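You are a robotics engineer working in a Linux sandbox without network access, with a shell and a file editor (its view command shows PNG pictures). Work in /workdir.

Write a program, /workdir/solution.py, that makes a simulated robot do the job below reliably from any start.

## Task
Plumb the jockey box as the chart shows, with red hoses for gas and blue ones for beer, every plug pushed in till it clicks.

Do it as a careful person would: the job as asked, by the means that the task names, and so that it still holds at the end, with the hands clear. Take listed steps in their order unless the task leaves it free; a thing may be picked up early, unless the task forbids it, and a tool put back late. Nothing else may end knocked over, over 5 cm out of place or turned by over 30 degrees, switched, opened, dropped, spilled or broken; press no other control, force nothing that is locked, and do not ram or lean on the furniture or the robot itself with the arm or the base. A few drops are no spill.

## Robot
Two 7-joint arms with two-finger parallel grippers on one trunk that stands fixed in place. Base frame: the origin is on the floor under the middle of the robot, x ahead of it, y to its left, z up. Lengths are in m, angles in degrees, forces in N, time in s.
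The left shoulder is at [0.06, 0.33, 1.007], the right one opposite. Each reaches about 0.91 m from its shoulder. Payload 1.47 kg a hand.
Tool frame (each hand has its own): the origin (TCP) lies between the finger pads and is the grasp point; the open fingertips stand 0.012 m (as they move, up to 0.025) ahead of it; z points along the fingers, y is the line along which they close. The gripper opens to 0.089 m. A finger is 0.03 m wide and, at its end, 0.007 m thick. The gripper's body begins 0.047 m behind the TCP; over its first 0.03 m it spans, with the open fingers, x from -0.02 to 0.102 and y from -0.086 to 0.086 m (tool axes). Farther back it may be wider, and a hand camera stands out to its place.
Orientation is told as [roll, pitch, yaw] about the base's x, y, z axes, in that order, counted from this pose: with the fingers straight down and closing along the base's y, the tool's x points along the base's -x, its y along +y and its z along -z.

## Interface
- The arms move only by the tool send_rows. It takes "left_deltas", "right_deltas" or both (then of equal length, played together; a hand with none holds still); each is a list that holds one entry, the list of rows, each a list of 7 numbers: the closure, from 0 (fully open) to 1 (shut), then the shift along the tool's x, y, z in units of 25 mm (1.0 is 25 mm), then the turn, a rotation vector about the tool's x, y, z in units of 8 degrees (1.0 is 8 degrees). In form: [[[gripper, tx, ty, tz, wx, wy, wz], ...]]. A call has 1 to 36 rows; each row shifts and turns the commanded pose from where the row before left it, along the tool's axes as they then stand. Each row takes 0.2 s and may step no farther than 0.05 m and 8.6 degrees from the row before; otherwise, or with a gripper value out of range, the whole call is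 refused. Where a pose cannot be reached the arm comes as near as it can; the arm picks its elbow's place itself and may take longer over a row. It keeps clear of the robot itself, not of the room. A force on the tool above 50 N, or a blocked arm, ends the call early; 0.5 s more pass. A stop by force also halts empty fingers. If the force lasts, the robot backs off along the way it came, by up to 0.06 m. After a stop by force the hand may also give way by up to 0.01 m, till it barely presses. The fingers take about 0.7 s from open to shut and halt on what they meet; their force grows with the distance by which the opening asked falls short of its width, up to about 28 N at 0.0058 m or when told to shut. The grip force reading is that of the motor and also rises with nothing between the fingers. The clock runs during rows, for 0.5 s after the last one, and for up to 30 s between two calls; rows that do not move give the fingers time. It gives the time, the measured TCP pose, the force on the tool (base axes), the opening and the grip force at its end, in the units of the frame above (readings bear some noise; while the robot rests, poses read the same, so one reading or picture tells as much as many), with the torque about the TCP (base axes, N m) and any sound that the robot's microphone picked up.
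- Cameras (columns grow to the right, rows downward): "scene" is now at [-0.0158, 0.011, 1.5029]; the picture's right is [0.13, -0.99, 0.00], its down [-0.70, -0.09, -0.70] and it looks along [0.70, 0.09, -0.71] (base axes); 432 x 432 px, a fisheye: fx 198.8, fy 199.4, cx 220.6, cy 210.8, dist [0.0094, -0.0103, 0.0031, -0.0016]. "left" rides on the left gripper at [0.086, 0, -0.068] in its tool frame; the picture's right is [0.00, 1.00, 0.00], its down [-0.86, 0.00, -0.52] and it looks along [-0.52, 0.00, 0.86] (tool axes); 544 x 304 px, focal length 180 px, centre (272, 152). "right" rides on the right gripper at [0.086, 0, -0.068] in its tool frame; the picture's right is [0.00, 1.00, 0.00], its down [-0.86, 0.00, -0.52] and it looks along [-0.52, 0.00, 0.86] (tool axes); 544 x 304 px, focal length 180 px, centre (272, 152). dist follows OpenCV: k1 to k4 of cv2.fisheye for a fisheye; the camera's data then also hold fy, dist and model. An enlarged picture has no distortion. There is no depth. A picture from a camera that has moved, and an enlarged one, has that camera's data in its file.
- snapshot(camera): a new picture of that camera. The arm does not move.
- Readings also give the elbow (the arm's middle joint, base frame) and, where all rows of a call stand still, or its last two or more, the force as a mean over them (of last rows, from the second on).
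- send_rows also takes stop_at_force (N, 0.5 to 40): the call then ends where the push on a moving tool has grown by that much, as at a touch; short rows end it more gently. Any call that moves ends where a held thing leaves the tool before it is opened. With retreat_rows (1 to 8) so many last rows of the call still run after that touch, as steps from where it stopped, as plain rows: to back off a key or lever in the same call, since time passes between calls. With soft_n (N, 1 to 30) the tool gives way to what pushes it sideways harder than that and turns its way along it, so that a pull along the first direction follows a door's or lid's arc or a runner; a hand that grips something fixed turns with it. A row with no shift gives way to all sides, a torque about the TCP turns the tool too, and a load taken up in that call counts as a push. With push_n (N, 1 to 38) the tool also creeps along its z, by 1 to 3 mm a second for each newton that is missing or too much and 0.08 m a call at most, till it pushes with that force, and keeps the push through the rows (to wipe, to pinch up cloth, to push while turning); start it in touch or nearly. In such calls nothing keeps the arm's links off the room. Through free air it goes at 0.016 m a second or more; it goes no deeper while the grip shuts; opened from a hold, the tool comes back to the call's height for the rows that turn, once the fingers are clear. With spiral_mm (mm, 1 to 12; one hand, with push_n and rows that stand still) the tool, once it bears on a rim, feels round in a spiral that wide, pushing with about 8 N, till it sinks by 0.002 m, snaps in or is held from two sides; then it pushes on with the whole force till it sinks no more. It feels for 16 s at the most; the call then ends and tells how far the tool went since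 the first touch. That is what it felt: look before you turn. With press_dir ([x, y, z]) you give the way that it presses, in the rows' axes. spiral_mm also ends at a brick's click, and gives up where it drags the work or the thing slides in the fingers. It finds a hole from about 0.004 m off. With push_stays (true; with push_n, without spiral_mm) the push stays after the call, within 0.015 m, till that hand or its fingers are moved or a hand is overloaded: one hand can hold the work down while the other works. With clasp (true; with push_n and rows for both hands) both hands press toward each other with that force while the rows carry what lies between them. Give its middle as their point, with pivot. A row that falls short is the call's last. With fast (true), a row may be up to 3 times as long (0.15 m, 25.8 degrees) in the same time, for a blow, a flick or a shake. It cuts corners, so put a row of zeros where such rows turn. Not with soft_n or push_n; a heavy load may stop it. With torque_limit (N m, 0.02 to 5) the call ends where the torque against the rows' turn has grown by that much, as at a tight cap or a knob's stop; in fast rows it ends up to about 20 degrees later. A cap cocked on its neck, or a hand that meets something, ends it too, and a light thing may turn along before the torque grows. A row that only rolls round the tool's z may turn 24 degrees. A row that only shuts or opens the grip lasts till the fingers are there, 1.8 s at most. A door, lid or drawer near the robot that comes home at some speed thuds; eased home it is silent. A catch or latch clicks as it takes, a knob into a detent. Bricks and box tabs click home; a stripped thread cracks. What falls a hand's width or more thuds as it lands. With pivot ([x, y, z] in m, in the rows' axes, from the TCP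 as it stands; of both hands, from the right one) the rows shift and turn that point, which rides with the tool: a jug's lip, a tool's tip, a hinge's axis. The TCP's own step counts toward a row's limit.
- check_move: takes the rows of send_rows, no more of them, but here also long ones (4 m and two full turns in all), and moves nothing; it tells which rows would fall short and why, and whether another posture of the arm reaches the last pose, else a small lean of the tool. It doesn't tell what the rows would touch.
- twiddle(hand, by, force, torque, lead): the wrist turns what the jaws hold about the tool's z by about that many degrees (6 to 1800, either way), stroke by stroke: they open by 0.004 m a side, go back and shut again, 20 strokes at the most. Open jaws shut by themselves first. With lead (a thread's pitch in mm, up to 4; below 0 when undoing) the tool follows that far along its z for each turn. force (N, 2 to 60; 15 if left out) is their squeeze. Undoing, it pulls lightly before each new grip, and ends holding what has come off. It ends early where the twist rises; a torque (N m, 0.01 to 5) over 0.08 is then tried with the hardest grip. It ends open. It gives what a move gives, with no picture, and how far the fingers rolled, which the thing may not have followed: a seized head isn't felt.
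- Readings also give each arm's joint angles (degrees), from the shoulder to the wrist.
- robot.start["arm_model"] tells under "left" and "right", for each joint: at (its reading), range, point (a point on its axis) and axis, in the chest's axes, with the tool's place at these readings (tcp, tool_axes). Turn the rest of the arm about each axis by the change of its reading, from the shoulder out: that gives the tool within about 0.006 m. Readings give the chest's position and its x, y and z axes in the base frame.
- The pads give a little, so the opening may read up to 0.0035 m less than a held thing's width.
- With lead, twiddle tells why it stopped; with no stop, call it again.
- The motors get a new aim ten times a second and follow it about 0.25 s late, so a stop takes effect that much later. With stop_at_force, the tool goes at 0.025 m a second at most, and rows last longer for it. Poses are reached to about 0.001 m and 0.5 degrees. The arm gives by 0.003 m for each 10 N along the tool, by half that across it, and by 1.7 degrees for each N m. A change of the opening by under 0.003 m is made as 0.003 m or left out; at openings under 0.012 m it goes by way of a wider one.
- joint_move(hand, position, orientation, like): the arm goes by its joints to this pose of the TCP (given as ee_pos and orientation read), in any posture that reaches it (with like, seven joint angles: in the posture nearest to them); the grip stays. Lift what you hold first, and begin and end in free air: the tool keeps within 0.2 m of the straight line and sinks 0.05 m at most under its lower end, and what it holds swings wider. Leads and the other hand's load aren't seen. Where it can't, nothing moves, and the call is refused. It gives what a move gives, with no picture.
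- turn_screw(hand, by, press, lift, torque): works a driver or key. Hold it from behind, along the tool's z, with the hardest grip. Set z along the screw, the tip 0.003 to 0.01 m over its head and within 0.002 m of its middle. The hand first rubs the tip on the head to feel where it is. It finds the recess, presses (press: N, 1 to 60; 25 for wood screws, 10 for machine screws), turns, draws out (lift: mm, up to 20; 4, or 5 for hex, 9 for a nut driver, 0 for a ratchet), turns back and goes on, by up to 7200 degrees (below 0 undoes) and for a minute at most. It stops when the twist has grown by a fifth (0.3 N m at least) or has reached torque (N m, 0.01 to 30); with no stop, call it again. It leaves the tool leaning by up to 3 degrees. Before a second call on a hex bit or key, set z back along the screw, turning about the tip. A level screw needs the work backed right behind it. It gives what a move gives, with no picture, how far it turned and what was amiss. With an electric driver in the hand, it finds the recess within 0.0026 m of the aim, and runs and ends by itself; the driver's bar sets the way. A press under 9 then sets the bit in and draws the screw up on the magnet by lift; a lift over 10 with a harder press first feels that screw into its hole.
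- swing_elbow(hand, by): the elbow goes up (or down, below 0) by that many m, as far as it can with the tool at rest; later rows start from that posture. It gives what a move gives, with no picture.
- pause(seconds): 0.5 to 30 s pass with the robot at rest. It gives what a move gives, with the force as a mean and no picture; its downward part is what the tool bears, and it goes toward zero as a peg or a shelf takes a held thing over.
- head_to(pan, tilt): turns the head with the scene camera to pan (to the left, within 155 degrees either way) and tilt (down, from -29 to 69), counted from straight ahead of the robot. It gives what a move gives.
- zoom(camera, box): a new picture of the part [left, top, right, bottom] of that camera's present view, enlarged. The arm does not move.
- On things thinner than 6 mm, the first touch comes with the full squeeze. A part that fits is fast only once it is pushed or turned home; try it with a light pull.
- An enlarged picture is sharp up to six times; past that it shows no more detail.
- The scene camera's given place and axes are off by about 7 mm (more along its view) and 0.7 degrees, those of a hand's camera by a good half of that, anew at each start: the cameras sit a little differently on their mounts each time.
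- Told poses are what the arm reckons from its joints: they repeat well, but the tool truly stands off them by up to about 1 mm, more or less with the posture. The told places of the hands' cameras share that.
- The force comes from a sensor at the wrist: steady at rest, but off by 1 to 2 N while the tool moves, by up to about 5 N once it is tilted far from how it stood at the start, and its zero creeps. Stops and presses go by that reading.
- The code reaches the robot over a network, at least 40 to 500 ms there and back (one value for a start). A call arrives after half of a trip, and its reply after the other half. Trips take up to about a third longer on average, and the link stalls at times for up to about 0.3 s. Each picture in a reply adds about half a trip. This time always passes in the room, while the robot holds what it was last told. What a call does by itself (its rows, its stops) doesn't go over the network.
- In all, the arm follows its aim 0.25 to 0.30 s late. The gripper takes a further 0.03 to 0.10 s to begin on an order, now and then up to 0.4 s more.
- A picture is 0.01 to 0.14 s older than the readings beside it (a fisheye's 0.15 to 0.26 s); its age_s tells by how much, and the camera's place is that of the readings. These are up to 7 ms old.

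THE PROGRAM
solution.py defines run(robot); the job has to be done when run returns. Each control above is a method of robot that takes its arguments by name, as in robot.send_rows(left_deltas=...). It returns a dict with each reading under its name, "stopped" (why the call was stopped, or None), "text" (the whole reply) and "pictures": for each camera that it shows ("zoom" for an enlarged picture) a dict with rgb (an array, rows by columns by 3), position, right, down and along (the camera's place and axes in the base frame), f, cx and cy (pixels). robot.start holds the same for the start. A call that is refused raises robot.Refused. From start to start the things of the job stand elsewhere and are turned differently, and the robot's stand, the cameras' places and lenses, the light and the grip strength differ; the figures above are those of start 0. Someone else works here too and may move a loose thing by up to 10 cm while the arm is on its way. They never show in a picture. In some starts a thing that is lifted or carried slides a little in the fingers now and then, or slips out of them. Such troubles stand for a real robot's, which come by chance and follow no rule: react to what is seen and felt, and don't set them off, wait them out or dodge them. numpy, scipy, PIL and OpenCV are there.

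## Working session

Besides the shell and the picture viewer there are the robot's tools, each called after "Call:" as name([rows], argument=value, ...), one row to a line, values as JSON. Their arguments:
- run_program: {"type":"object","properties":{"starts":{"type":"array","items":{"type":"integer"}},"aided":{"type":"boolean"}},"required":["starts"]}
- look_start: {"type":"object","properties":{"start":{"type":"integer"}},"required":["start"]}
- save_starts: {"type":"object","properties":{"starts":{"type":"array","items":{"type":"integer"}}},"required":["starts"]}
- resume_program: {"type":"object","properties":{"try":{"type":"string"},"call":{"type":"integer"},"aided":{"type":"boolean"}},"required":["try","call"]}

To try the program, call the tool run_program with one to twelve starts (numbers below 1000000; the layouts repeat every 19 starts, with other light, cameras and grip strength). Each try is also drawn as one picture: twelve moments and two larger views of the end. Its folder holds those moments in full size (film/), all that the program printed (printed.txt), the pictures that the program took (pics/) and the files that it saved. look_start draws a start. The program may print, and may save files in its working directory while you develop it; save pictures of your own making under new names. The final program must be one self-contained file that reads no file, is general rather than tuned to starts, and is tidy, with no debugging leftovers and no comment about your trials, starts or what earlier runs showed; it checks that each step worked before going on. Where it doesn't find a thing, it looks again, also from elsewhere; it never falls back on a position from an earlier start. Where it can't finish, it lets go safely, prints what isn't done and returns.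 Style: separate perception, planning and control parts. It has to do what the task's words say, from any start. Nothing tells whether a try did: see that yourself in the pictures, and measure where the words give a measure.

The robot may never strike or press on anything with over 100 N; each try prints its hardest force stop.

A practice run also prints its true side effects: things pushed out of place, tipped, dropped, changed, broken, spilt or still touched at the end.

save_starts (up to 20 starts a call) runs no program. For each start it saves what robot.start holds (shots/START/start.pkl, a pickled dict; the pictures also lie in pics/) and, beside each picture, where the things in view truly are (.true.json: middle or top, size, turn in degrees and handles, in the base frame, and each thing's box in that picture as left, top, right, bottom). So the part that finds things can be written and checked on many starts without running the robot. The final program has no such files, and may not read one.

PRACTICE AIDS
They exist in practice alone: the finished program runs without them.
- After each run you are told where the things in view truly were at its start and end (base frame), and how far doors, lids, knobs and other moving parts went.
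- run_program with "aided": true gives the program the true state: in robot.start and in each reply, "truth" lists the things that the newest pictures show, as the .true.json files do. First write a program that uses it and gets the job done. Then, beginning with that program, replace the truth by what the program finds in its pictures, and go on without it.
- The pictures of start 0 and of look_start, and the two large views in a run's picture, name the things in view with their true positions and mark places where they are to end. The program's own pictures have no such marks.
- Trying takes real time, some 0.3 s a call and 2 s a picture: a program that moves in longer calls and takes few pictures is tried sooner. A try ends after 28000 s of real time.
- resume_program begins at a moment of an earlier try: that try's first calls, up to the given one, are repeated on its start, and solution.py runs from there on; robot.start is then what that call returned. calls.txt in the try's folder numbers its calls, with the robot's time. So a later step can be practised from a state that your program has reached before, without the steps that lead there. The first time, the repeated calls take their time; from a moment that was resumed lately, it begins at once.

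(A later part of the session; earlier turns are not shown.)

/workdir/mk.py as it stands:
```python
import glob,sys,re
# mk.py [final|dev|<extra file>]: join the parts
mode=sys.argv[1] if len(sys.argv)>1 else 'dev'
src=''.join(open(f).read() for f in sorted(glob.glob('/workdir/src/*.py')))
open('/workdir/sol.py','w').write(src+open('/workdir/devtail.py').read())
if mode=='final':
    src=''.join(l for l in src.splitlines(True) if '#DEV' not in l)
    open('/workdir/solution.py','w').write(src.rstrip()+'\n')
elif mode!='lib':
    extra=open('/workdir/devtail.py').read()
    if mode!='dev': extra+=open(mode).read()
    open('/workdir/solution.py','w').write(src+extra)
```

```bash
cd /workdir && python mk.py final && python -m py_compile solution.py && wc solution.py && awk 'length>120 {print FNR": "length}' solution.py; grep -n -E 'note\(|trace\(|DEV|open\(|pickle|truth|imwrite' solution.py; grep -n 'print(' solution.py; sed -n 1,330p solution.py
```

```text
  2616  15421 128912 solution.py
654:    def trace(self, first, second, taken):
688:            cost, pixels = self.trace(first, second, distance < 3)
2563:            print(f"{trouble}; trying again")
2612:        print("All four hoses are plugged in, each plug with a click.")
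2616:        print(f"The jockey box is not fully plumbed: {trouble}.")
"""Plumb the jockey box: regulator -red- keg GAS and keg BEER -blue- jockey box, for stout and cider.

The file has four parts: perception (pictures to sockets, plugs and hoses), planning (what to
take, with which hand, along which way), control (moves and force work) and the job itself.
All lengths are in metres and all places in the robot's base frame.
"""
import functools
import itertools
from collections import Counter
from contextlib import contextmanager, suppress
from dataclasses import dataclass, field, replace

import cv2
import numpy as np
from scipy import ndimage, optimize, sparse
from scipy.sparse import csgraph
from scipy.spatial import cKDTree
from scipy.spatial.transform import Rotation

HANDS = ("left", "right")
SIDE = {"left": 1.0, "right": -1.0}
COLOURS = ("red", "blue")
DRINKS = ("stout", "cider")
UP = np.array([0.0, 0.0, 1.0])
NOTHING = np.zeros((0, 3))

# A plug along its axis, counted from the front face of its body.
STEM_END, BODY_END, FERRULE_END = 0.016, -0.030, -0.039
BODY_RADIUS, FERRULE_RADIUS = 0.0085, 0.0055
HOLD_DISTANCE = -0.019
HOSE_RADIUS, HOSE_LENGTH = 0.004, 0.650
LINE_POINTS = 76

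# For each kind of fixture: the colours of its two sockets, their spacing and their height.
KINDS = {
    "regulator": (("red", "red"), 0.064, 0.052),
    "box": (("blue", "blue"), 0.070, 0.060),
    "keg": (("red", "blue"), 0.052, 0.166),
}
# Their shapes as blocks: front and rear (counted from the sockets), width and height.
BLOCKS = {"regulator": [(0.0, 0.16, 0.15, 0.135), (0.018, 0.16, 0.15, 0.27)], "box": [(0.0, 0.35, 0.26, 0.27)]}
RING_RADIUS = 0.013
KEG_RADIUS = 0.073
# The block on a keg's top: how deep it is, and how far its middle lies behind the sockets.
KEG_BLOCK_DEPTH, KEG_BLOCK_OFFSET = 0.057, 0.0065


class Trouble(Exception):
    """A step did not work out; the robot is free to try again."""


def unit(v):
    v = np.asarray(v, float)
    return v / (np.linalg.norm(v, axis=-1, keepdims=True) + 1e-12)


def heading(angle):
    """The level unit vector at this angle from straight ahead, or one for each of many."""
    return np.stack([np.cos(angle), np.sin(angle), np.zeros_like(angle)], -1)


def bearing(v):
    return float(np.arctan2(v[1], v[0]))


def wrap(angle):
    return (angle + np.pi) % (2 * np.pi) - np.pi


def turn(rotvec):
    return Rotation.from_rotvec(rotvec).as_matrix()


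def rotvec_of(matrix):
    return Rotation.from_matrix(matrix).as_rotvec()


def arc_lengths(points):
    return np.r_[0.0, np.cumsum(np.linalg.norm(np.diff(points, axis=0), axis=1))]


def points_along(line, runs):
    """The points that lie so far along a line."""
    return np.stack([np.interp(runs, arc_lengths(line), column) for column in np.transpose(line)], -1)


def resampled(line, step):
    """Points along a line, evenly spaced by at most `step`."""
    length = arc_lengths(line)[-1]
    return points_along(line, np.linspace(0, length, int(length / step) + 2))


def ramp(x, low, high):
    return np.clip((x - low) / (high - low), 0.0, 1.0)


# ======================================================================================
# Perception
# ======================================================================================

@dataclass
class View:
    """A pinhole picture; the columns of `axes` are its right, down and along directions."""
    rgb: np.ndarray
    position: np.ndarray
    axes: np.ndarray
    f: float
    centre: np.ndarray

    @classmethod
    def of(cls, picture):
        axes = np.column_stack([picture["right"], picture["down"], picture["along"]])
        return cls(picture["rgb"], np.array(picture["position"], float),
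                   Rotation.from_matrix(axes).as_matrix(), picture["f"],
                   np.array([picture["cx"], picture["cy"]]) - 0.5)

    def corrected(self, offset):
        """The same picture with the camera shifted and turned on its mount."""
        return View(self.rgb, self.position + self.axes @ offset[:3], self.axes @ turn(offset[3:]),
                    self.f, self.centre)

    def project(self, points):
        local = (np.asarray(points) - self.position) @ self.axes
        return self.centre + self.f * local[..., :2] / np.maximum(local[..., 2:], 1e-3)

    def ray(self, pixels):
        flat = (np.asarray(pixels, float) - self.centre) / self.f
        return unit(np.concatenate([flat, np.ones_like(flat[..., :1])], -1) @ self.axes.T)

    def on_plane(self, pixels, point, normal):
        ray = self.ray(pixels)
        return self.position + ray * (((point - self.position) @ normal) / (ray @ normal))[..., None]

    def at_height(self, pixels, height):
        return self.on_plane(pixels, height * UP, UP)


def sample(image, pixels):
    """The image's values at these (column, row) places; zero outside of it."""
    pixels = np.asarray(pixels)
    return ndimage.map_coordinates(image, [pixels[..., 1], pixels[..., 0]], order=1, mode="constant")


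def top_view(views, height, x_range, y_range, step):
    """Join pictures from one place into a map of the level plane at this height (ahead is up)."""
    position = views[0].position
    shape = (int((x_range[1] - x_range[0]) / step), int((y_range[1] - y_range[0]) / step))
    top = View(None, position, np.array([[0.0, -1, 0], [-1, 0, 0], [0, 0, -1]]),
               (position[2] - height) / step,
               np.array([y_range[1] - position[1], x_range[1] - position[0]]) / step)
    total, weight = np.zeros(shape + (3,), np.float32), np.full(shape, 1e-6, np.float32)

    def lens(view):
        return np.array([[view.f, 0, view.centre[0]], [0, view.f, view.centre[1]], [0, 0, 1]])

    for view in views:
        mapping = lens(view) @ view.axes.T @ top.axes @ np.linalg.inv(lens(top))
        inside = np.pad(np.ones(np.subtract(view.rgb.shape[:2], 2), np.uint8), 1)
        fade = np.minimum(cv2.distanceTransform(inside, cv2.DIST_C, 3), 12)
        flags = cv2.INTER_LINEAR | cv2.WARP_INVERSE_MAP
        share = cv2.warpPerspective(fade, mapping, shape[::-1], flags=flags)
        total += share[..., None] * cv2.warpPerspective(view.rgb, mapping, shape[::-1], flags=flags)
        weight += share
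    top.rgb = (total / weight[..., None]).astype(np.uint8)
    return top


def channels(rgb):
    return np.moveaxis(cv2.GaussianBlur(rgb.astype(np.float32), (0, 0), 0.7) + 10, -1, 0)


def colour_map(rgb, colour):
    """How surely each pixel has the colour of the red or the blue parts, from 0 to 1."""
    r, g, b = channels(rgb)
    if colour == "red":
        return ramp(np.log(r / g) - np.abs(np.log(g / b)), 0.15, 0.55) * ramp(r - g, 15, 40)
    return ramp(np.log(b / r), 0.15, 0.55) * ramp(np.log(b / g), 0.05, 0.25) * ramp(b - r, 10, 35)


def white_map(rgb, table_colour):
    """How surely each pixel has the pale grey of a plug's stem rather than the table's colour."""
    r, g, b = channels(rgb)
    table = np.asarray(table_colour, float) + 10
    paler = np.log(b / r) - np.log(table[2] / table[0])
    coloured = colour_map(rgb, "red") + colour_map(rgb, "blue")
    return ramp(paler, 0.12, 0.32) * ramp(g / table[1], 0.35, 0.6) * (1 - np.minimum(coloured, 1))


# ---- Sockets and fixtures ------------------------------------------------------------

@dataclass
class Ring:
    colour: str
    pixel: np.ndarray
    width: float


def find_rings(view):
    """The free sockets in a picture: coloured discs with a dark hole in the middle."""
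    rings = []
    for colour in COLOURS:
        level = colour_map(view.rgb, colour)
        r, g, b = channels(view.rgb)
        chroma = r - g if colour == "red" else b - r
        outlines, _ = cv2.findContours((level > 0.5).astype(np.uint8), cv2.RETR_CCOMP, cv2.CHAIN_APPROX_NONE)
        for outline in outlines:
            if len(outline) < 24 or cv2.contourArea(outline, True) > 0:
                continue
            middle, sizes, angle = cv2.fitEllipse(outline)
            if not 0.3 * max(sizes) < min(sizes) or not max(sizes) < 200:
                continue
            spin = turn([0, 0, np.radians(angle)])[:2, :2]

            def radius(pixels):
                return np.linalg.norm((pixels - middle) @ spin / (np.array(sizes) / 2), axis=-1)

            if np.percentile(np.abs(radius(outline[:, 0]) - 1), 90) > 0.05 + 1.2 / min(sizes):
                continue
            span = np.arange(-int(max(sizes) / 2), int(max(sizes) / 2) + 1)
            pixels = np.round(middle) + np.stack(np.meshgrid(span, span), -1).reshape(-1, 2)
            away, value = radius(pixels), sample(chroma, pixels)
            band, core = value[(away > 0.6) & (away < 0.85)], value[away < 0.25]
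            full = np.median(band)
            if not len(core) or np.mean(core) > 0.55 * full or np.percentile(band, 10) < 0.5 * full:
                continue
            hole = ramp(value / full, 0.85, 0.35) * (away < 0.7)
            rings.append(Ring(colour, hole @ pixels / hole.sum(), max(sizes) + 1))
    return rings


@dataclass(eq=False)
class Fixture:
    """A keg, the regulator or the jockey box, placed by its two sockets."""
    kind: str
    points: np.ndarray
    drinks: tuple = ()

    @property
    def colours(self):
        return KINDS[self.kind][0]

    @property
    def middle(self):
        return self.points.mean(0)

    @property
    def back(self):
        """The level direction from its front to its back."""
        return unit(np.cross(self.points[0] - self.points[1], UP))

    @property
    def inward(self):
        """The direction in which a plug goes in."""
        return -UP if self.kind == "keg" else self.back


def find_fixtures(view):
    """Pair the rings up into fixtures; the table's height follows from the rings' spacing."""
    rings = find_rings(view)
    best = None
    for table in np.arange(0.55, 0.95, 0.004):
        pairs = []
        for kind, (colours, spacing, height) in KINDS.items():
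            for pair in itertools.permutations(rings, 2):
                if (pair[0].colour, pair[1].colour) != colours:
                    continue
                points = view.at_height([ring.pixel for ring in pair], table + height)
                error = np.linalg.norm(points[0] - points[1]) / spacing - 1
                if abs(error) < 0.1 and (kind == "keg" or points[0, 1] > points[1, 1]):
                    pairs.append((error ** 2, Fixture(kind, points)))
        cost = sum(error - 0.01 for error, _ in pairs)
        if best is None or cost < best[0]:
            best = (cost, table, [fixture for _, fixture in pairs])
    return best[2], best[1]


def match_rings(view, rings, fixture, wanted, reach):
    """The pixels of these sockets of a fixture, which may stand off by `reach`; None if not seen."""
    points = fixture.points[wanted]
    scale = view.f / max((points.mean(0) - view.position) @ view.axes[:, 2], 1e-3)
    choices = [[ring.pixel for ring in rings if ring.colour == fixture.colours[index]
                and 0.7 < ring.width / (2 * RING_RADIUS * scale) < 1.9] for index in wanted]
    best, least = None, 1.0
    for pixels in itertools.product(*choices):
        errors = (pixels - view.project(points)) / scale
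        misfit = max(np.linalg.norm(errors.mean(0)) / reach,
                     np.linalg.norm(errors[0] - errors[-1]) / (0.004 + 0.3 * reach))
        if misfit < least:
            best, least = np.array(pixels), misfit
    return best


def locate_ring(view, point, normal, colour, reach):
    """Where in its panel a ring truly lies, even if partly hidden, and how well it shows."""
    step, across = 0.0004, unit(np.cross(normal, view.axes[:, 1]))
    directions = np.array([across, np.cross(normal, across)]) * step
    inner, outer = int((RING_RADIUS + 0.003) / step), int((RING_RADIUS + 0.003 + reach) / step)
    grid = np.stack(np.meshgrid(*[np.arange(-outer, outer + 1)] * 2), -1)
    level = sample(colour_map(view.rgb, colour), view.project(point + grid @ directions))
    radius = step * np.hypot(*np.meshgrid(*[np.arange(-inner, inner + 1)] * 2))
    hole, ring = radius < 0.0046, (radius > 0.0052) & (radius < RING_RADIUS)
    around = (radius > RING_RADIUS) & (radius < RING_RADIUS + 0.003)
    pattern = sum(weight * zone / zone.sum() for weight, zone in ((-0.6, hole), (1.0, ring), (-0.7, around)))
    fit = cv2.matchTemplate(level.astype(np.float32), pattern.astype(np.float32), cv2.TM_CCORR)
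    best = np.argwhere(fit > fit.max() - 0.02).mean(0)[::-1]
    return point + (best - (outer - inner)) @ directions, float(fit.max())


def adjust(sightings, fixtures):
    """Find the sockets and how each camera sits on its mount, from rings seen in many pictures.

    A sighting is (camera, view, fixture, pixels). The fixtures are moved to the best places;
    the cameras' offsets are returned.
    """
    cameras = ("scene",) + HANDS
    spread = np.array([[0.008] * 3 + [0.012] * 3] + [[0.004] * 3 + [0.007] * 3] * 2).ravel()
    first = np.array([fixture.points for fixture in fixtures])
    spacings, heights = np.transpose([KINDS[fixture.kind][1:] for fixture in fixtures])

    def errors(x):
        offsets = dict(zip(cameras, (x[:18] * spread).reshape(3, 6)))
        points = first + 0.03 * x[18:].reshape(first.shape)
        across, tables = points[:, 0] - points[:, 1], points[:, :, 2].mean(1) - heights
        out = [0.7 * x, across[:, 2] / 0.002, (np.linalg.norm(across, axis=1) - spacings) / 0.0003,
               (tables - tables.mean()) / 0.002]
        for camera, view, fixture, pixels in sightings:
            view, pair = view.corrected(offsets[camera]), points[fixtures.index(fixture)]
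            depth = (pair.mean(0) - view.position) @ view.axes[:, 2]
            out.append(((view.project(pair) - pixels) / view.f * depth / 0.0007).ravel())
        return np.concatenate(out)
```

```bash
cd /workdir && sed -n 330,850p solution.py
```

```text
        return np.concatenate(out)

    x = optimize.least_squares(errors, np.zeros(18 + first.size), loss="soft_l1", max_nfev=60).x
    for fixture, points in zip(fixtures, first + 0.03 * x[18:].reshape(first.shape)):
        fixture.points = points
    return dict(zip(cameras, (x[:18] * spread).reshape(3, 6)))


def lettering(ink):
    """A word's ink, cut to its extent and brought to a fixed size and contrast."""
    rows, columns = np.flatnonzero(ink.mean(1) > 0.08), np.flatnonzero(ink.mean(0) > 0.05)
    if not len(rows) or not len(columns):
        return np.zeros(16 * 72)
    word = cv2.resize(ink[rows[0]:rows[-1] + 1, columns[0]:columns[-1] + 1], (72, 16), interpolation=cv2.INTER_AREA)
    word = cv2.GaussianBlur(word, (0, 0), 1.0).ravel()
    return unit(word - word.mean())


def reads_cider(view, fixture, index):
    """Positive where the word over this socket is CIDER, negative where it is STOUT."""
    right = np.cross(fixture.back, UP)
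    across, above = np.meshgrid(np.arange(-0.029, 0.029, 0.0004), np.arange(0.036, 0.015, -0.0004))
    ring = locate_ring(view, fixture.points[index], fixture.inward, fixture.colours[index], 0.014)[0]
    points = ring + across[..., None] * right + above[..., None] * UP
    patch = sample(view.rgb.mean(-1).astype(np.float32), view.project(points))
    seen = lettering(ramp(patch / max(np.percentile(patch, 80), 1), 0.85, 0.45).astype(np.float32))
    scores = []
    for word in ("CIDER", "STOUT"):
        ink = np.zeros((80, 260), np.uint8)
        cv2.putText(ink, word, (10, 60), cv2.FONT_HERSHEY_SIMPLEX, 2, 255, 7)
        scores.append(seen @ lettering(ink.astype(np.float32) / 255))
    return scores[0] - scores[1]


def read_panel(views, fixture):
    """The drinks that are written over the left and the right socket of the regulator or the box."""
    cider_on_right = sum(reads_cider(view, fixture, 1) - reads_cider(view, fixture, 0) for view in views)
    return DRINKS if cider_on_right > 0 else DRINKS[::-1]


def greenness(view, keg):
    """The share of green on a keg's label; the chart and the labels show cider in green."""
    facing = bearing(view.position - keg.middle)
    points = [keg.middle + KEG_RADIUS * heading(facing + angle) - depth * UP
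              for angle in np.linspace(-0.7, 0.7, 15) for depth in np.linspace(0.085, 0.145, 8)]
    r, g, b = (sample(channel, view.project(points)) for channel in channels(view.rgb))
    return float(np.mean((g > 1.1 * r) & (g > 1.3 * b)))


# ---- The table and the plugs ---------------------------------------------------------

def find_table(top, height, fixtures):
    """The table's colour and its outline (a convex polygon)."""
    front = np.mean([fixture.middle for fixture in fixtures], 0)
    spots = np.array([[front[0] - x, front[1] + y, height]
                      for x in np.linspace(0.08, 0.2, 10) for y in np.linspace(-0.3, 0.3, 30)])
    r, g, b = channels(top.rgb)
    colour = np.array([np.median(sample(channel, top.project(spots))) for channel in (r, g, b)])
    like = (np.abs(np.log(b / r * colour[0] / colour[2])) < 0.2) & (g > 0.6 * colour[1])
    like = cv2.morphologyEx(like.astype(np.uint8), cv2.MORPH_OPEN, np.ones((9, 9)))
    like = cv2.morphologyEx(like, cv2.MORPH_CLOSE, np.ones((25, 25)))
    outlines, _ = cv2.findContours(like, cv2.RETR_EXTERNAL, cv2.CHAIN_APPROX_SIMPLE)
    hull = cv2.approxPolyDP(cv2.convexHull(max(outlines, key=cv2.contourArea)), 2, True)[:, 0]
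    return colour - 10, top.at_height(hull, height)[:, :2]


@dataclass(eq=False)
class Plug:
    """A loose plug: the middle of its body's front face and the direction of its stem."""
    colour: str
    face: np.ndarray
    axis: np.ndarray
    score: float = 0.0

    def at(self, distance):
        return self.face + distance * self.axis


def plug_pattern():
    """Points on and by a lying plug, as (along, across, up) from the middle of its face."""
    def patch(along, across, up):
        return np.array(list(itertools.product(along, across, [up])))

    body_run = np.linspace(BODY_END + 0.004, -0.003, 6)
    return {
        "core": patch(np.r_[BODY_END + 0.002, body_run, -0.001], [-0.002, 0.002], BODY_RADIUS),
        "flank": patch(body_run, [-0.0068, 0.0068], 0.001),
        "beside": patch(body_run, [-0.0135, 0.0135], 0.0),
        "stem": patch(np.linspace(0.006, STEM_END - 0.002, 5), [-0.0015, 0.0015], 0.003),
        "ferrule": patch([BODY_END - 0.004, BODY_END - 0.006], [-0.002, 0, 0.002], FERRULE_RADIUS),
        "hose": patch(np.linspace(FERRULE_END - 0.016, FERRULE_END - 0.005, 4), [-0.0012, 0.0012], 0.001),
    }


def find_plugs(top, table, colour, table_colour):
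    """The lying plugs of one colour in a top view, the clearest first."""
    level, white = colour_map(top.rgb, colour), white_map(top.rgb, table_colour)
    height, pattern = table + BODY_RADIUS, plug_pattern()
    step = (top.position[2] - height) / top.f

    def score(poses):
        x, y, cos, sin = poses[:, :1], poses[:, 1:2], np.cos(poses[:, 2:]), np.sin(poses[:, 2:])

        def mean(image, part):
            along, across, up = (pattern[part] - [BODY_END / 2, 0, 0]).T
            points = np.broadcast_arrays(x + along * cos - across * sin, y + along * sin + across * cos, height + up)
            return sample(image, top.project(np.stack(points, -1))).mean(1)

        return (0.2 * mean(level, "core") + 0.25 * mean(level, "flank") - 0.1 * mean(level, "beside")
                + 0.25 * mean(white, "stem") + 0.15 * (1 - mean(level, "ferrule")) + 0.15 * mean(level, "hose"))

    size = int(0.013 / step) | 1
    thick = cv2.blur(level, (size, size)) > 0.8
    stride = max(1, round(0.002 / step))
    spots = top.at_height(np.argwhere(thick[::stride, ::stride])[:, ::-1] * stride, height)[:, :2]
    if not len(spots):
        return []
    angles = np.radians(np.arange(0, 360, 15))
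    poses = np.column_stack([np.repeat(spots, len(angles), 0), np.tile(angles, len(spots))])
    scores, plugs = score(poses), []
    nudges = np.array(list(itertools.product((0, -1, 1), repeat=3))) * [0.001, 0.001, 0.06]
    while scores.max() > 0.6 and len(plugs) < 20:
        pose = poses[scores.argmax()]
        scores[(np.linalg.norm(poses[:, :2] - pose[:2], axis=1) < 0.014) & (np.cos(poses[:, 2] - pose[2]) > -0.5)] = 0
        for scale in (1, 1, 1, 0.5, 0.5):
            near = pose + scale * nudges
            pose = near[score(near).argmax()]
        near = pose + np.array(list(itertools.product(np.linspace(-1, 1, 7), repeat=3))) * [0.003, 0.003, 0.15]
        pose = np.average(near, axis=0, weights=np.exp(60 * score(near)))
        axis = heading(pose[2])
        plugs.append(Plug(colour, np.r_[pose[:2], height] - BODY_END / 2 * axis, axis, float(score(pose[None])[0])))
    plugs.sort(key=lambda plug: -plug.score)
    return [plug for i, plug in enumerate(plugs)
            if all(np.linalg.norm(plug.at(BODY_END / 2) - other.at(BODY_END / 2)) > 0.014 for other in plugs[:i])]


def plug_arc(along, radius, span, flats=False):
    """Points over the top of a round or an eight-sided part of a plug, as (along, across, up)."""
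    angles = np.radians(np.linspace(-span, span, 13))
    radius = radius / np.cos((angles + np.pi / 8) % (np.pi / 4) - np.pi / 8) ** flats
    return np.column_stack([np.full(13, along), radius * np.sin(angles), radius * np.cos(angles)])


def find_held_plug(view, colour, middle, axes):
    """How a plug between the fingers is off from lying along axes[:, 0] with its middle here.

    Gives its shift along these axes, its tilt (tip down) and how well it shows.
    """
    picture = cv2.GaussianBlur(np.log(view.rgb.astype(np.float32) + 15), (0, 0), 0.8)
    slope = np.sqrt(sum(cv2.Sobel(picture, -1, *order, scale=0.125) ** 2 for order in ((0, 1), (1, 0))).sum(-1))
    edges, level = slope / (slope + 0.08), colour_map(view.rgb, colour)
    edges -= cv2.GaussianBlur(edges, (0, 0), 6)
    outline = np.vstack([plug_arc(-0.001, BODY_RADIUS, 50, True)] * 2
                        + [plug_arc(BODY_END + 0.0044, BODY_RADIUS, 50, True), plug_arc(BODY_END, 0.00755, 65, True),
                           plug_arc(BODY_END, 0.00505, 85), plug_arc(FERRULE_END, 0.00505, 95),
                           plug_arc(FERRULE_END, 0.0035, 85)])
    coloured = np.vstack([plug_arc(BODY_END, 0.0065, 70), plug_arc(FERRULE_END, 0.0025, 80),
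                          plug_arc(-0.004, 0.008, 40)])
    plain = np.vstack([plug_arc(BODY_END - 0.004, 0.005, 25), plug_arc(0, 0.0102, 40)])
    spread = np.array([0.004, 0.0015, 0.004, 0.2])

    def score(offsets, sharp):
        frames = axes @ Rotation.from_euler("y", offsets[:, 3]).as_matrix()

        def mean(image, points):
            points = np.einsum("nij,pj->npi", frames, points - [BODY_END / 2, 0, 0])
            return sample(image, view.project((middle + offsets[:, :3] @ axes.T)[:, None] + points)).mean(1)

        return (mean(sharp, outline) + 0.1 * (mean(level, coloured) - mean(level, plain))
                - 0.003 * np.sum((offsets / spread) ** 2, axis=1) - 0.01 * (offsets[:, 2] / 0.005) ** 4
                - 0.006 * np.log1p((offsets[:, 0] / 0.001) ** 2) - 0.012 * np.log1p((offsets[:, 3] / 0.05) ** 2))

    chance = np.random.default_rng(0)
    offsets = chance.normal(size=(20000, 4)) * spread
    for blur in (2.5, 2.0, 1.5, 1.0, 0.7, 0.5, 0.5):
        scores = score(offsets, cv2.GaussianBlur(edges, (0, 0), blur))
        best = offsets[np.argsort(-scores)[:60]]
        offsets = np.vstack([best, best[chance.integers(60, size=2000)]
                             + 0.6 * (best[chance.integers(60, size=2000)] - best[chance.integers(60, size=2000)])])
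    return best[0, :3], best[0, 3], float(scores.max())

# ---- Hoses ---------------------------------------------------------------------------

@dataclass(eq=False)
class Socket:
    fixture: Fixture
    index: int
    filled: bool = False

    @property
    def point(self):
        return self.fixture.points[self.index]

    @property
    def colour(self):
        return self.fixture.colours[self.index]

    @property
    def drink(self):
        return self.fixture.drinks[self.index]

    @property
    def on_keg(self):
        return self.fixture.kind == "keg"

    def at(self, distance):
        return self.point + distance * self.fixture.inward

    def __str__(self):
        return f"the {self.colour} {self.drink} socket of the {self.fixture.kind}"


@dataclass(eq=False)
class Hose:
    """A traced hose; an end is a Plug, a filled Socket or None where it runs out of sight."""
    colour: str
    ends: tuple
    path: np.ndarray

    @property
    def anchor(self):
        return next((end for end in self.ends if isinstance(end, Socket)), None)

    @property
    def free_ends(self):
        return [end for end in self.ends if not isinstance(end, Socket)]

    @property
    def spots(self):
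        """Points all along the hose and its plugs."""
        runs = np.arange(FERRULE_END, 0.005, 0.003)
        return np.vstack([self.path] + [end.at(run) for end in self.ends if end for run in runs])

    def other(self, end):
        return self.ends[1] if end is self.ends[0] else self.ends[0]

    def hidden(self, end):
        """How much of the hose lies out of sight at this end."""
        return 0.0 if end else max(HOSE_LENGTH - arc_lengths(self.path)[-1], 0)

    def path_from(self, end):
        return self.path if end is self.ends[0] else self.path[::-1]

    def line(self, end):
        """Points about a centimetre apart from the tip of the plug at this end to the tip of the other."""
        def tip(some):
            path = self.path_from(some)
            beyond = min(self.hidden(some), 0.06) + STEM_END - FERRULE_END
            return some.at(STEM_END) if some else path[0] + beyond * unit(path[0] - path[:10][-1])

        points = np.vstack([tip(end), self.path_from(end)[::5], tip(self.other(end))])
        return points_along(points, np.linspace(0, arc_lengths(points)[-1], LINE_POINTS))


def centre_lines(rgb, level):
    """Points on the middle lines of the tubes in a colour map, with their directions."""
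    shaded = level * rgb.max(-1) / max(np.percentile(rgb.max(-1)[level > 0.5], 70), 1)
    dx, dy, dxx, dxy, dyy = (ndimage.gaussian_filter(shaded, 2.2, order=order)
                             for order in ((0, 1), (1, 0), (0, 2), (1, 1), (2, 0)))
    rows, columns = np.nonzero(level > 0.5)
    dx, dy, dxx, dxy, dyy = (d[rows, columns] for d in (dx, dy, dxx, dxy, dyy))
    along = 0.5 * np.arctan2(2 * dxy, dxx - dyy)
    bulge = np.hypot((dxx - dyy) / 2, dxy) - (dxx + dyy) / 2
    across = np.column_stack([-np.sin(along), np.cos(along)])
    shift = (dx * across[:, 0] + dy * across[:, 1]) / np.maximum(bulge, 1e-6)
    crest = (bulge > 0.015) & (np.abs(shift) < 0.75) & (np.abs(dxx + dyy) < 1.5 * bulge)
    points = (np.column_stack([columns, rows]) + shift[:, None] * across)[crest]
    tree, free, kept = cKDTree(points), np.ones(len(points), bool), []
    for i in np.argsort(-bulge[crest]):
        if free[i]:
            kept.append(i)
            free[tree.query_ball_point(points[i], 2.5)] = False
    return points[kept], along[crest][kept]


class Tracer:
    """Finds the smoothest ways along the hoses of one colour in a top view of 1 mm a pixel."""

    def __init__(self, top, table, colour, covered, ends):
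        self.top, self.table, self.colour, self.ends = top, table, colour, ends
        level = colour_map(top.rgb, colour)
        bodies = np.zeros(level.shape, np.uint8)
        for end in ends:
            line = np.round(top.project([end.at(-0.004), end.at(BODY_END + 0.004)])).astype(int)
            cv2.line(bodies, tuple(line[0]), tuple(line[1]), 1, 19)
        points, angles = centre_lines(top.rgb, level * (1 - bodies))
        self.count = len(points)
        roots = np.array([top.project(end.at(FERRULE_END)) for end in ends])
        outward = np.array([bearing(top.project(end.at(FERRULE_END - 0.01)) - root) for end, root in zip(ends, roots)])
        self.points = np.vstack([points, points, roots, roots])
        angles = np.r_[angles, angles + np.pi, outward, outward + np.pi]
        passable = np.maximum(level, 0.9 * np.maximum(covered, bodies))
        self.links, self.costs = self.link(angles, cv2.dilate(passable, np.ones((2, 2))))
        self.unexplained = np.full(len(self.points), np.inf)

    def link(self, angles, passable):
        """Join points that a hose could run through one after the other; bends and gaps cost."""
        pairs = cKDTree(self.points).query_pairs(190, output_type="ndarray")
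        start, stop = np.vstack([pairs, pairs[:, ::-1]]).T
        chord = self.points[stop] - self.points[start]
        length, direction = np.linalg.norm(chord, axis=1), np.arctan2(chord[:, 1], chord[:, 0])
        first, last = wrap(angles[start] - direction), wrap(angles[stop] - direction)
        good = (length > 5) & (np.abs(first) < 0.7) & (np.abs(last) < 0.7)
        start, stop, chord, length, first, last = (a[good] for a in (start, stop, chord, length, first, last))
        steps = np.linspace(0.03, 0.97, 20)[:, None]
        gap = 1 - sample(passable, self.points[start][:, None] + steps * chord[:, None]).mean(1)
        costs = (40 * (first ** 2 + first * last + last ** 2) / length + 0.3 * gap * length
                 + 0.002 * length + 0.03 * np.maximum(length - 16, 0))
        good = gap * length < 40
        return np.array([start[good], stop[good]]), costs[good]

    def search(self, first, taken):
        """The cost of the best way from an end to each point, and the point before it on that way."""
        size = len(self.points)
        span = np.linalg.norm(np.subtract(*self.points[self.links]), axis=1)
        graph = sparse.csr_matrix((self.costs + 0.05 * span * taken[self.links[1]], self.links), (size, size))
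        return csgraph.dijkstra(graph, indices=2 * self.count + first, return_predecessors=True)

    def way(self, node, before):
        nodes = [node]
        while before[nodes[-1]] >= 0:
            nodes.append(before[nodes[-1]])
        return resampled(self.points[nodes[::-1]], 2)

    def trace(self, first, second, taken):
        """The way from one end to another (or as far as it goes), avoiding points already taken."""
        costs, before = self.search(first, taken)
        if second is None:
            run = np.zeros(len(costs))
            for node in np.argsort(costs)[1:np.isfinite(costs).sum()]:
                run[node] = run[before[node]] + np.linalg.norm(self.points[node] - self.points[before[node]])
            node = int(np.argmax(np.where(run < 1000 * HOSE_LENGTH, 0.05 * run - costs, -np.inf)))
        else:
            node = 2 * self.count + len(self.ends) + second
        return costs[node], self.way(node, before)

    def finished(self, panel, keg):
        """The course of a finished hose; later ways keep off it."""
        costs, before = self.search(self.ends.index(panel), self.unexplained < 3)
        away = np.linalg.norm(self.points - self.top.project(keg.at(-0.07)), axis=1)
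        pixels = self.way(int(np.argmin(costs + 0.12 * away)), before)
        self.unexplained = np.minimum(self.unexplained, cKDTree(pixels).query(self.points)[0])
        return hanging_course(self.top, pixels, panel, keg, self.table)

    def hose(self, first, second, pixels):
        """Lift a way into space: a hose comes down to the table some way from a socket."""
        ends = (self.ends[first], None if second is None else self.ends[second])
        run, heights = arc_lengths(pixels) / 1000, np.full(len(pixels), self.table + HOSE_RADIUS)
        for end, distance in zip(ends, (run, run[-1] - run)):
            if isinstance(end, Socket):
                heights += (end.point[2] - self.table) * (1 + np.cos(np.pi * ramp(distance, 0, 0.16))) / 2
        eye, rays = self.top.position, self.top.ray(pixels)
        return Hose(self.colour, ends, eye + rays * ((heights - eye[2]) / rays[:, 2])[:, None])

    def explain(self, pairs, whole):
        """Trace these pairs of ends; the cost says how badly they explain the picture."""
        distance, total, hoses = self.unexplained, 0.0, []
        for first, second in pairs:
            cost, pixels = self.trace(first, second, distance < 3)
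            hose = self.hose(first, second, pixels)
            excess = arc_lengths(hose.path)[-1] - HOSE_LENGTH
            if second is None:
                total += 6 - 20 * min(excess, 0)
            else:
                spread = 0.008 + 0.008 * sum(isinstance(end, Socket) for end in hose.ends)
                total += 3 * np.log1p((excess / spread) ** 2 / 2) + 30 * abs(excess)
            total += min(cost, 60)
            distance = np.minimum(distance, cKDTree(pixels).query(self.points)[0])
            hoses.append(hose)
        return total + whole * 0.15 * np.sum(distance[:self.count] > 6), hoses

    def unfinished(self, ends, count):
        """The `count` hoses that best join up these ends."""
        sockets = {index for index, end in enumerate(self.ends) if isinstance(end, Socket)}
        results = [self.explain(order, count == 2)
                   for pairs in pairings([self.ends.index(end) for end in ends], count)
                   if not any(sockets.issuperset(pair) for pair in pairs)
                   for order in itertools.permutations(pairs)]
        return min(results, key=lambda result: result[0])[1] if results else []


def hanging_course(top, pixels, panel, keg, table):
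    """The course of a hose that hangs by its weight between two sockets and shows along these pixels."""
    link, floor = 0.025, table + HOSE_RADIUS
    first, last = ([socket.at(FERRULE_END + run) for run in (link, 0)] for socket in (panel, keg))
    seen = resampled(pixels, 20)
    outermost = top.at_height(pixels[min(90, len(pixels) - 1)], floor + 0.08)
    guess = np.array([first[1], outermost, (outermost + keg.at(-0.17)) / 2, keg.at(-0.09), last[1]])
    guess = resampled(guess, arc_lengths(guess)[-1] / (HOSE_LENGTH / link - 0.5))

    def errors(inner):
        nodes = np.vstack([first, inner.reshape(-1, 3), last[::-1]])
        line, heights = top.project(nodes[1:-1]), nodes[:, 2] - floor
        steps, offsets = np.diff(line, axis=0), seen[:, None] - line[:-1]
        share = np.clip(np.sum(offsets * steps, -1) / (np.sum(steps ** 2, -1) + 1e-9), 0, 1)
        misses = np.linalg.norm(offsets - share[..., None] * steps, axis=-1).min(1)
        strains, bends = np.linalg.norm(np.diff(nodes, axis=0), axis=1) - link, np.diff(nodes, 2, axis=0).ravel()
        weights = np.sqrt(link * (np.abs(heights) + 0.01))
        return np.concatenate([50 * strains, 9 * bends, weights, 10 * np.minimum(heights, 0), 0.005 * misses])

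    inner = optimize.least_squares(errors, guess[1:-1].ravel(), max_nfev=120).x
    return resampled(np.vstack([first[1], inner.reshape(-1, 3), last[1]]), 0.004)


def pairings(ends, hoses):
    """All ways to share these ends out among at most so many hoses."""
    if not ends:
        yield []
    elif hoses:
        for mate in ends[1:] + [None]:
            for rest in pairings([end for end in ends[1:] if end != mate], hoses - 1):
                yield [(ends[0], mate)] + rest


@dataclass(eq=False)
class Crossing:
    upper: Hose
    lower: Hose
    point: np.ndarray

    @property
    def weight(self):
        """It counts for less if only the very end of the upper hose lies on the lower."""
        tips = self.upper.line(self.upper.ends[0])[[0, -1]]
        return 0.3 + 0.7 * ramp(np.linalg.norm(tips - self.point, axis=1).min(), 0.04, 0.12)


def meeting_points(first, second):
    """The points at which two lines cross; those close together count as one."""
    first, second = resampled(first, 0.002), resampled(second, 0.002)
    distances, nearest = cKDTree(second[:, :2]).query(first[:, :2])
    sides = np.sign(np.cross(np.gradient(second, axis=0)[nearest], first - second[nearest])[:, 2])
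    rows = np.nonzero((sides[:-1] != sides[1:]) & (distances[:-1] < 0.004))[0]
    return list(first[rows[np.diff(rows, prepend=-np.inf) > 12]])


def interruption(top, hose, point):
    """How much a hose's looks change about this point: the upper of two runs on evenly, a plug is in between."""
    index = np.linalg.norm((hose.path - point)[:, :2], axis=1).argmin()
    if not 1 < index < len(hose.path) - 2:
        return 0.28
    pixels = top.project(hose.path[max(index - 7, 0):index + 8])
    corner = np.maximum(pixels.min(0).astype(int) - 12, 0)
    patch, pixels = top.rgb[corner[1]:corner[1] + 60, corner[0]:corner[0] + 60], pixels - corner
    layers = list(np.log(channels(patch))) + [colour_map(patch, hose.colour)]
    run = np.linspace(-1, 1, len(pixels))[:, None, None]
    across = unit(pixels[-1] - pixels[0])[::-1] * [-1, 1]
    scores = []
    for tilt, bow in itertools.product(np.linspace(-2, 2, 5), repeat=2):
        points = pixels[:, None] + across * (tilt * run + bow * (0.5 - run ** 2) + np.arange(-2.5, 3)[:, None])
        values = np.array([sample(layer, points) for layer in layers])
        scores.append(values[:3].std(1).mean() + 0.2 * (1 - values[3].mean()))
    return min(scores)


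def find_crossings(top, hoses):
    return [Crossing(*sorted(pair, key=lambda hose: interruption(top, hose, point)), point)
            for pair in itertools.combinations(hoses, 2)
            for point in meeting_points(*(hose.line(hose.ends[0])[2:-2] for hose in pair))]


@dataclass
class Survey:
    """What lies on the table. `hoses` are the unfinished ones, `strands` are points on the finished ones, and
    `clutter` holds every spot that a hose or plug covers."""
    plugs: list
    hoses: list
    crossings: list
    strands: np.ndarray
    clutter: np.ndarray

    def hose_of(self, end):
        return next((hose for hose in self.hoses if any(end is other for other in hose.ends)), None)


def blank_out(top, points, radius):
    """A mask of the top view that covers what stands at these points."""
    mask = np.zeros(top.rgb.shape[:2], np.uint8)
    for point in points:
        scale = top.f / (top.position[2] - point[2])
        cv2.circle(mask, tuple(np.round(top.project(point)).astype(int)), int(radius * scale), 1, -1)
    return mask


def loose_plugs(top, colour, bench):
    """The plugs of one colour that show clearly and are in no socket."""
    filled = [socket for socket in bench.sockets if socket.filled]
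    shadows = [top.at_height(top.project(socket.at(-0.02)), bench.table) for socket in filled]
    plugs = [plug for plug in find_plugs(top, bench.table, colour, bench.colour)
             if plug.score > 0.76 and all(np.linalg.norm(plug.at(BODY_END / 2) - spot) > 0.025 for spot in shadows)]
    return plugs[:4 - sum(socket.colour == colour for socket in filled)]


def survey_table(top, bench):
    """Read the loose plugs and the hoses from a top view of the whole table."""
    table, rgb = bench.table, top.rgb.copy()
    rgb[blank_out(top, [socket.point for socket in bench.sockets], RING_RADIUS + 0.003) > 0] = 0
    rgb[blank_out(top, [socket.at(-0.02) for socket in bench.sockets if socket.filled], 0.012) > 0] = 0
    top = View(rgb, top.position, top.axes, top.f, top.centre)
    masks = {}
    for colour in COLOURS:
        mask = (colour_map(rgb, colour) > 0.5).astype(np.uint8)
        masks[colour] = mask & ~cv2.dilate(cv2.morphologyEx(mask, cv2.MORPH_OPEN, np.ones((40, 40))), np.ones((31, 31)))
        rgb[mask > masks[colour]] = 0
    keg_axes = [np.r_[keg.middle[:2], table + rise] for keg in bench.kegs for rise in (0, 0.05, 0.1)]
    hidden = blank_out(top, keg_axes, KEG_RADIUS)
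    plugs, hoses, strands = [], [], NOTHING
    for colour, other in zip(COLOURS, COLOURS[::-1]):
        panels = [socket for socket in bench.sockets if socket.filled and socket.colour == colour and not socket.on_keg]
        done = [panel for panel in panels if bench.keg_socket(panel).filled]
        loose = loose_plugs(top, colour, bench)
        if not panels + loose:
            continue
        covered = np.maximum(hidden, cv2.dilate(masks[other], np.ones((5, 5))))
        tracer = Tracer(top, table, colour, covered, panels + loose)
        strands = np.vstack([strands] + [tracer.finished(panel, bench.keg_socket(panel)) for panel in done])
        hoses += tracer.unfinished([end for end in tracer.ends if end not in done], 2 - len(done))
        plugs += loose
    spots = np.argwhere((masks["red"] | masks["blue"])[::2, ::2])[:, ::-1] * 2
    spots = spots[cKDTree(top.project(strands)).query(spots)[0] > 11]
    clutter = np.vstack([top.at_height(spots, table + HOSE_RADIUS), strands])
```

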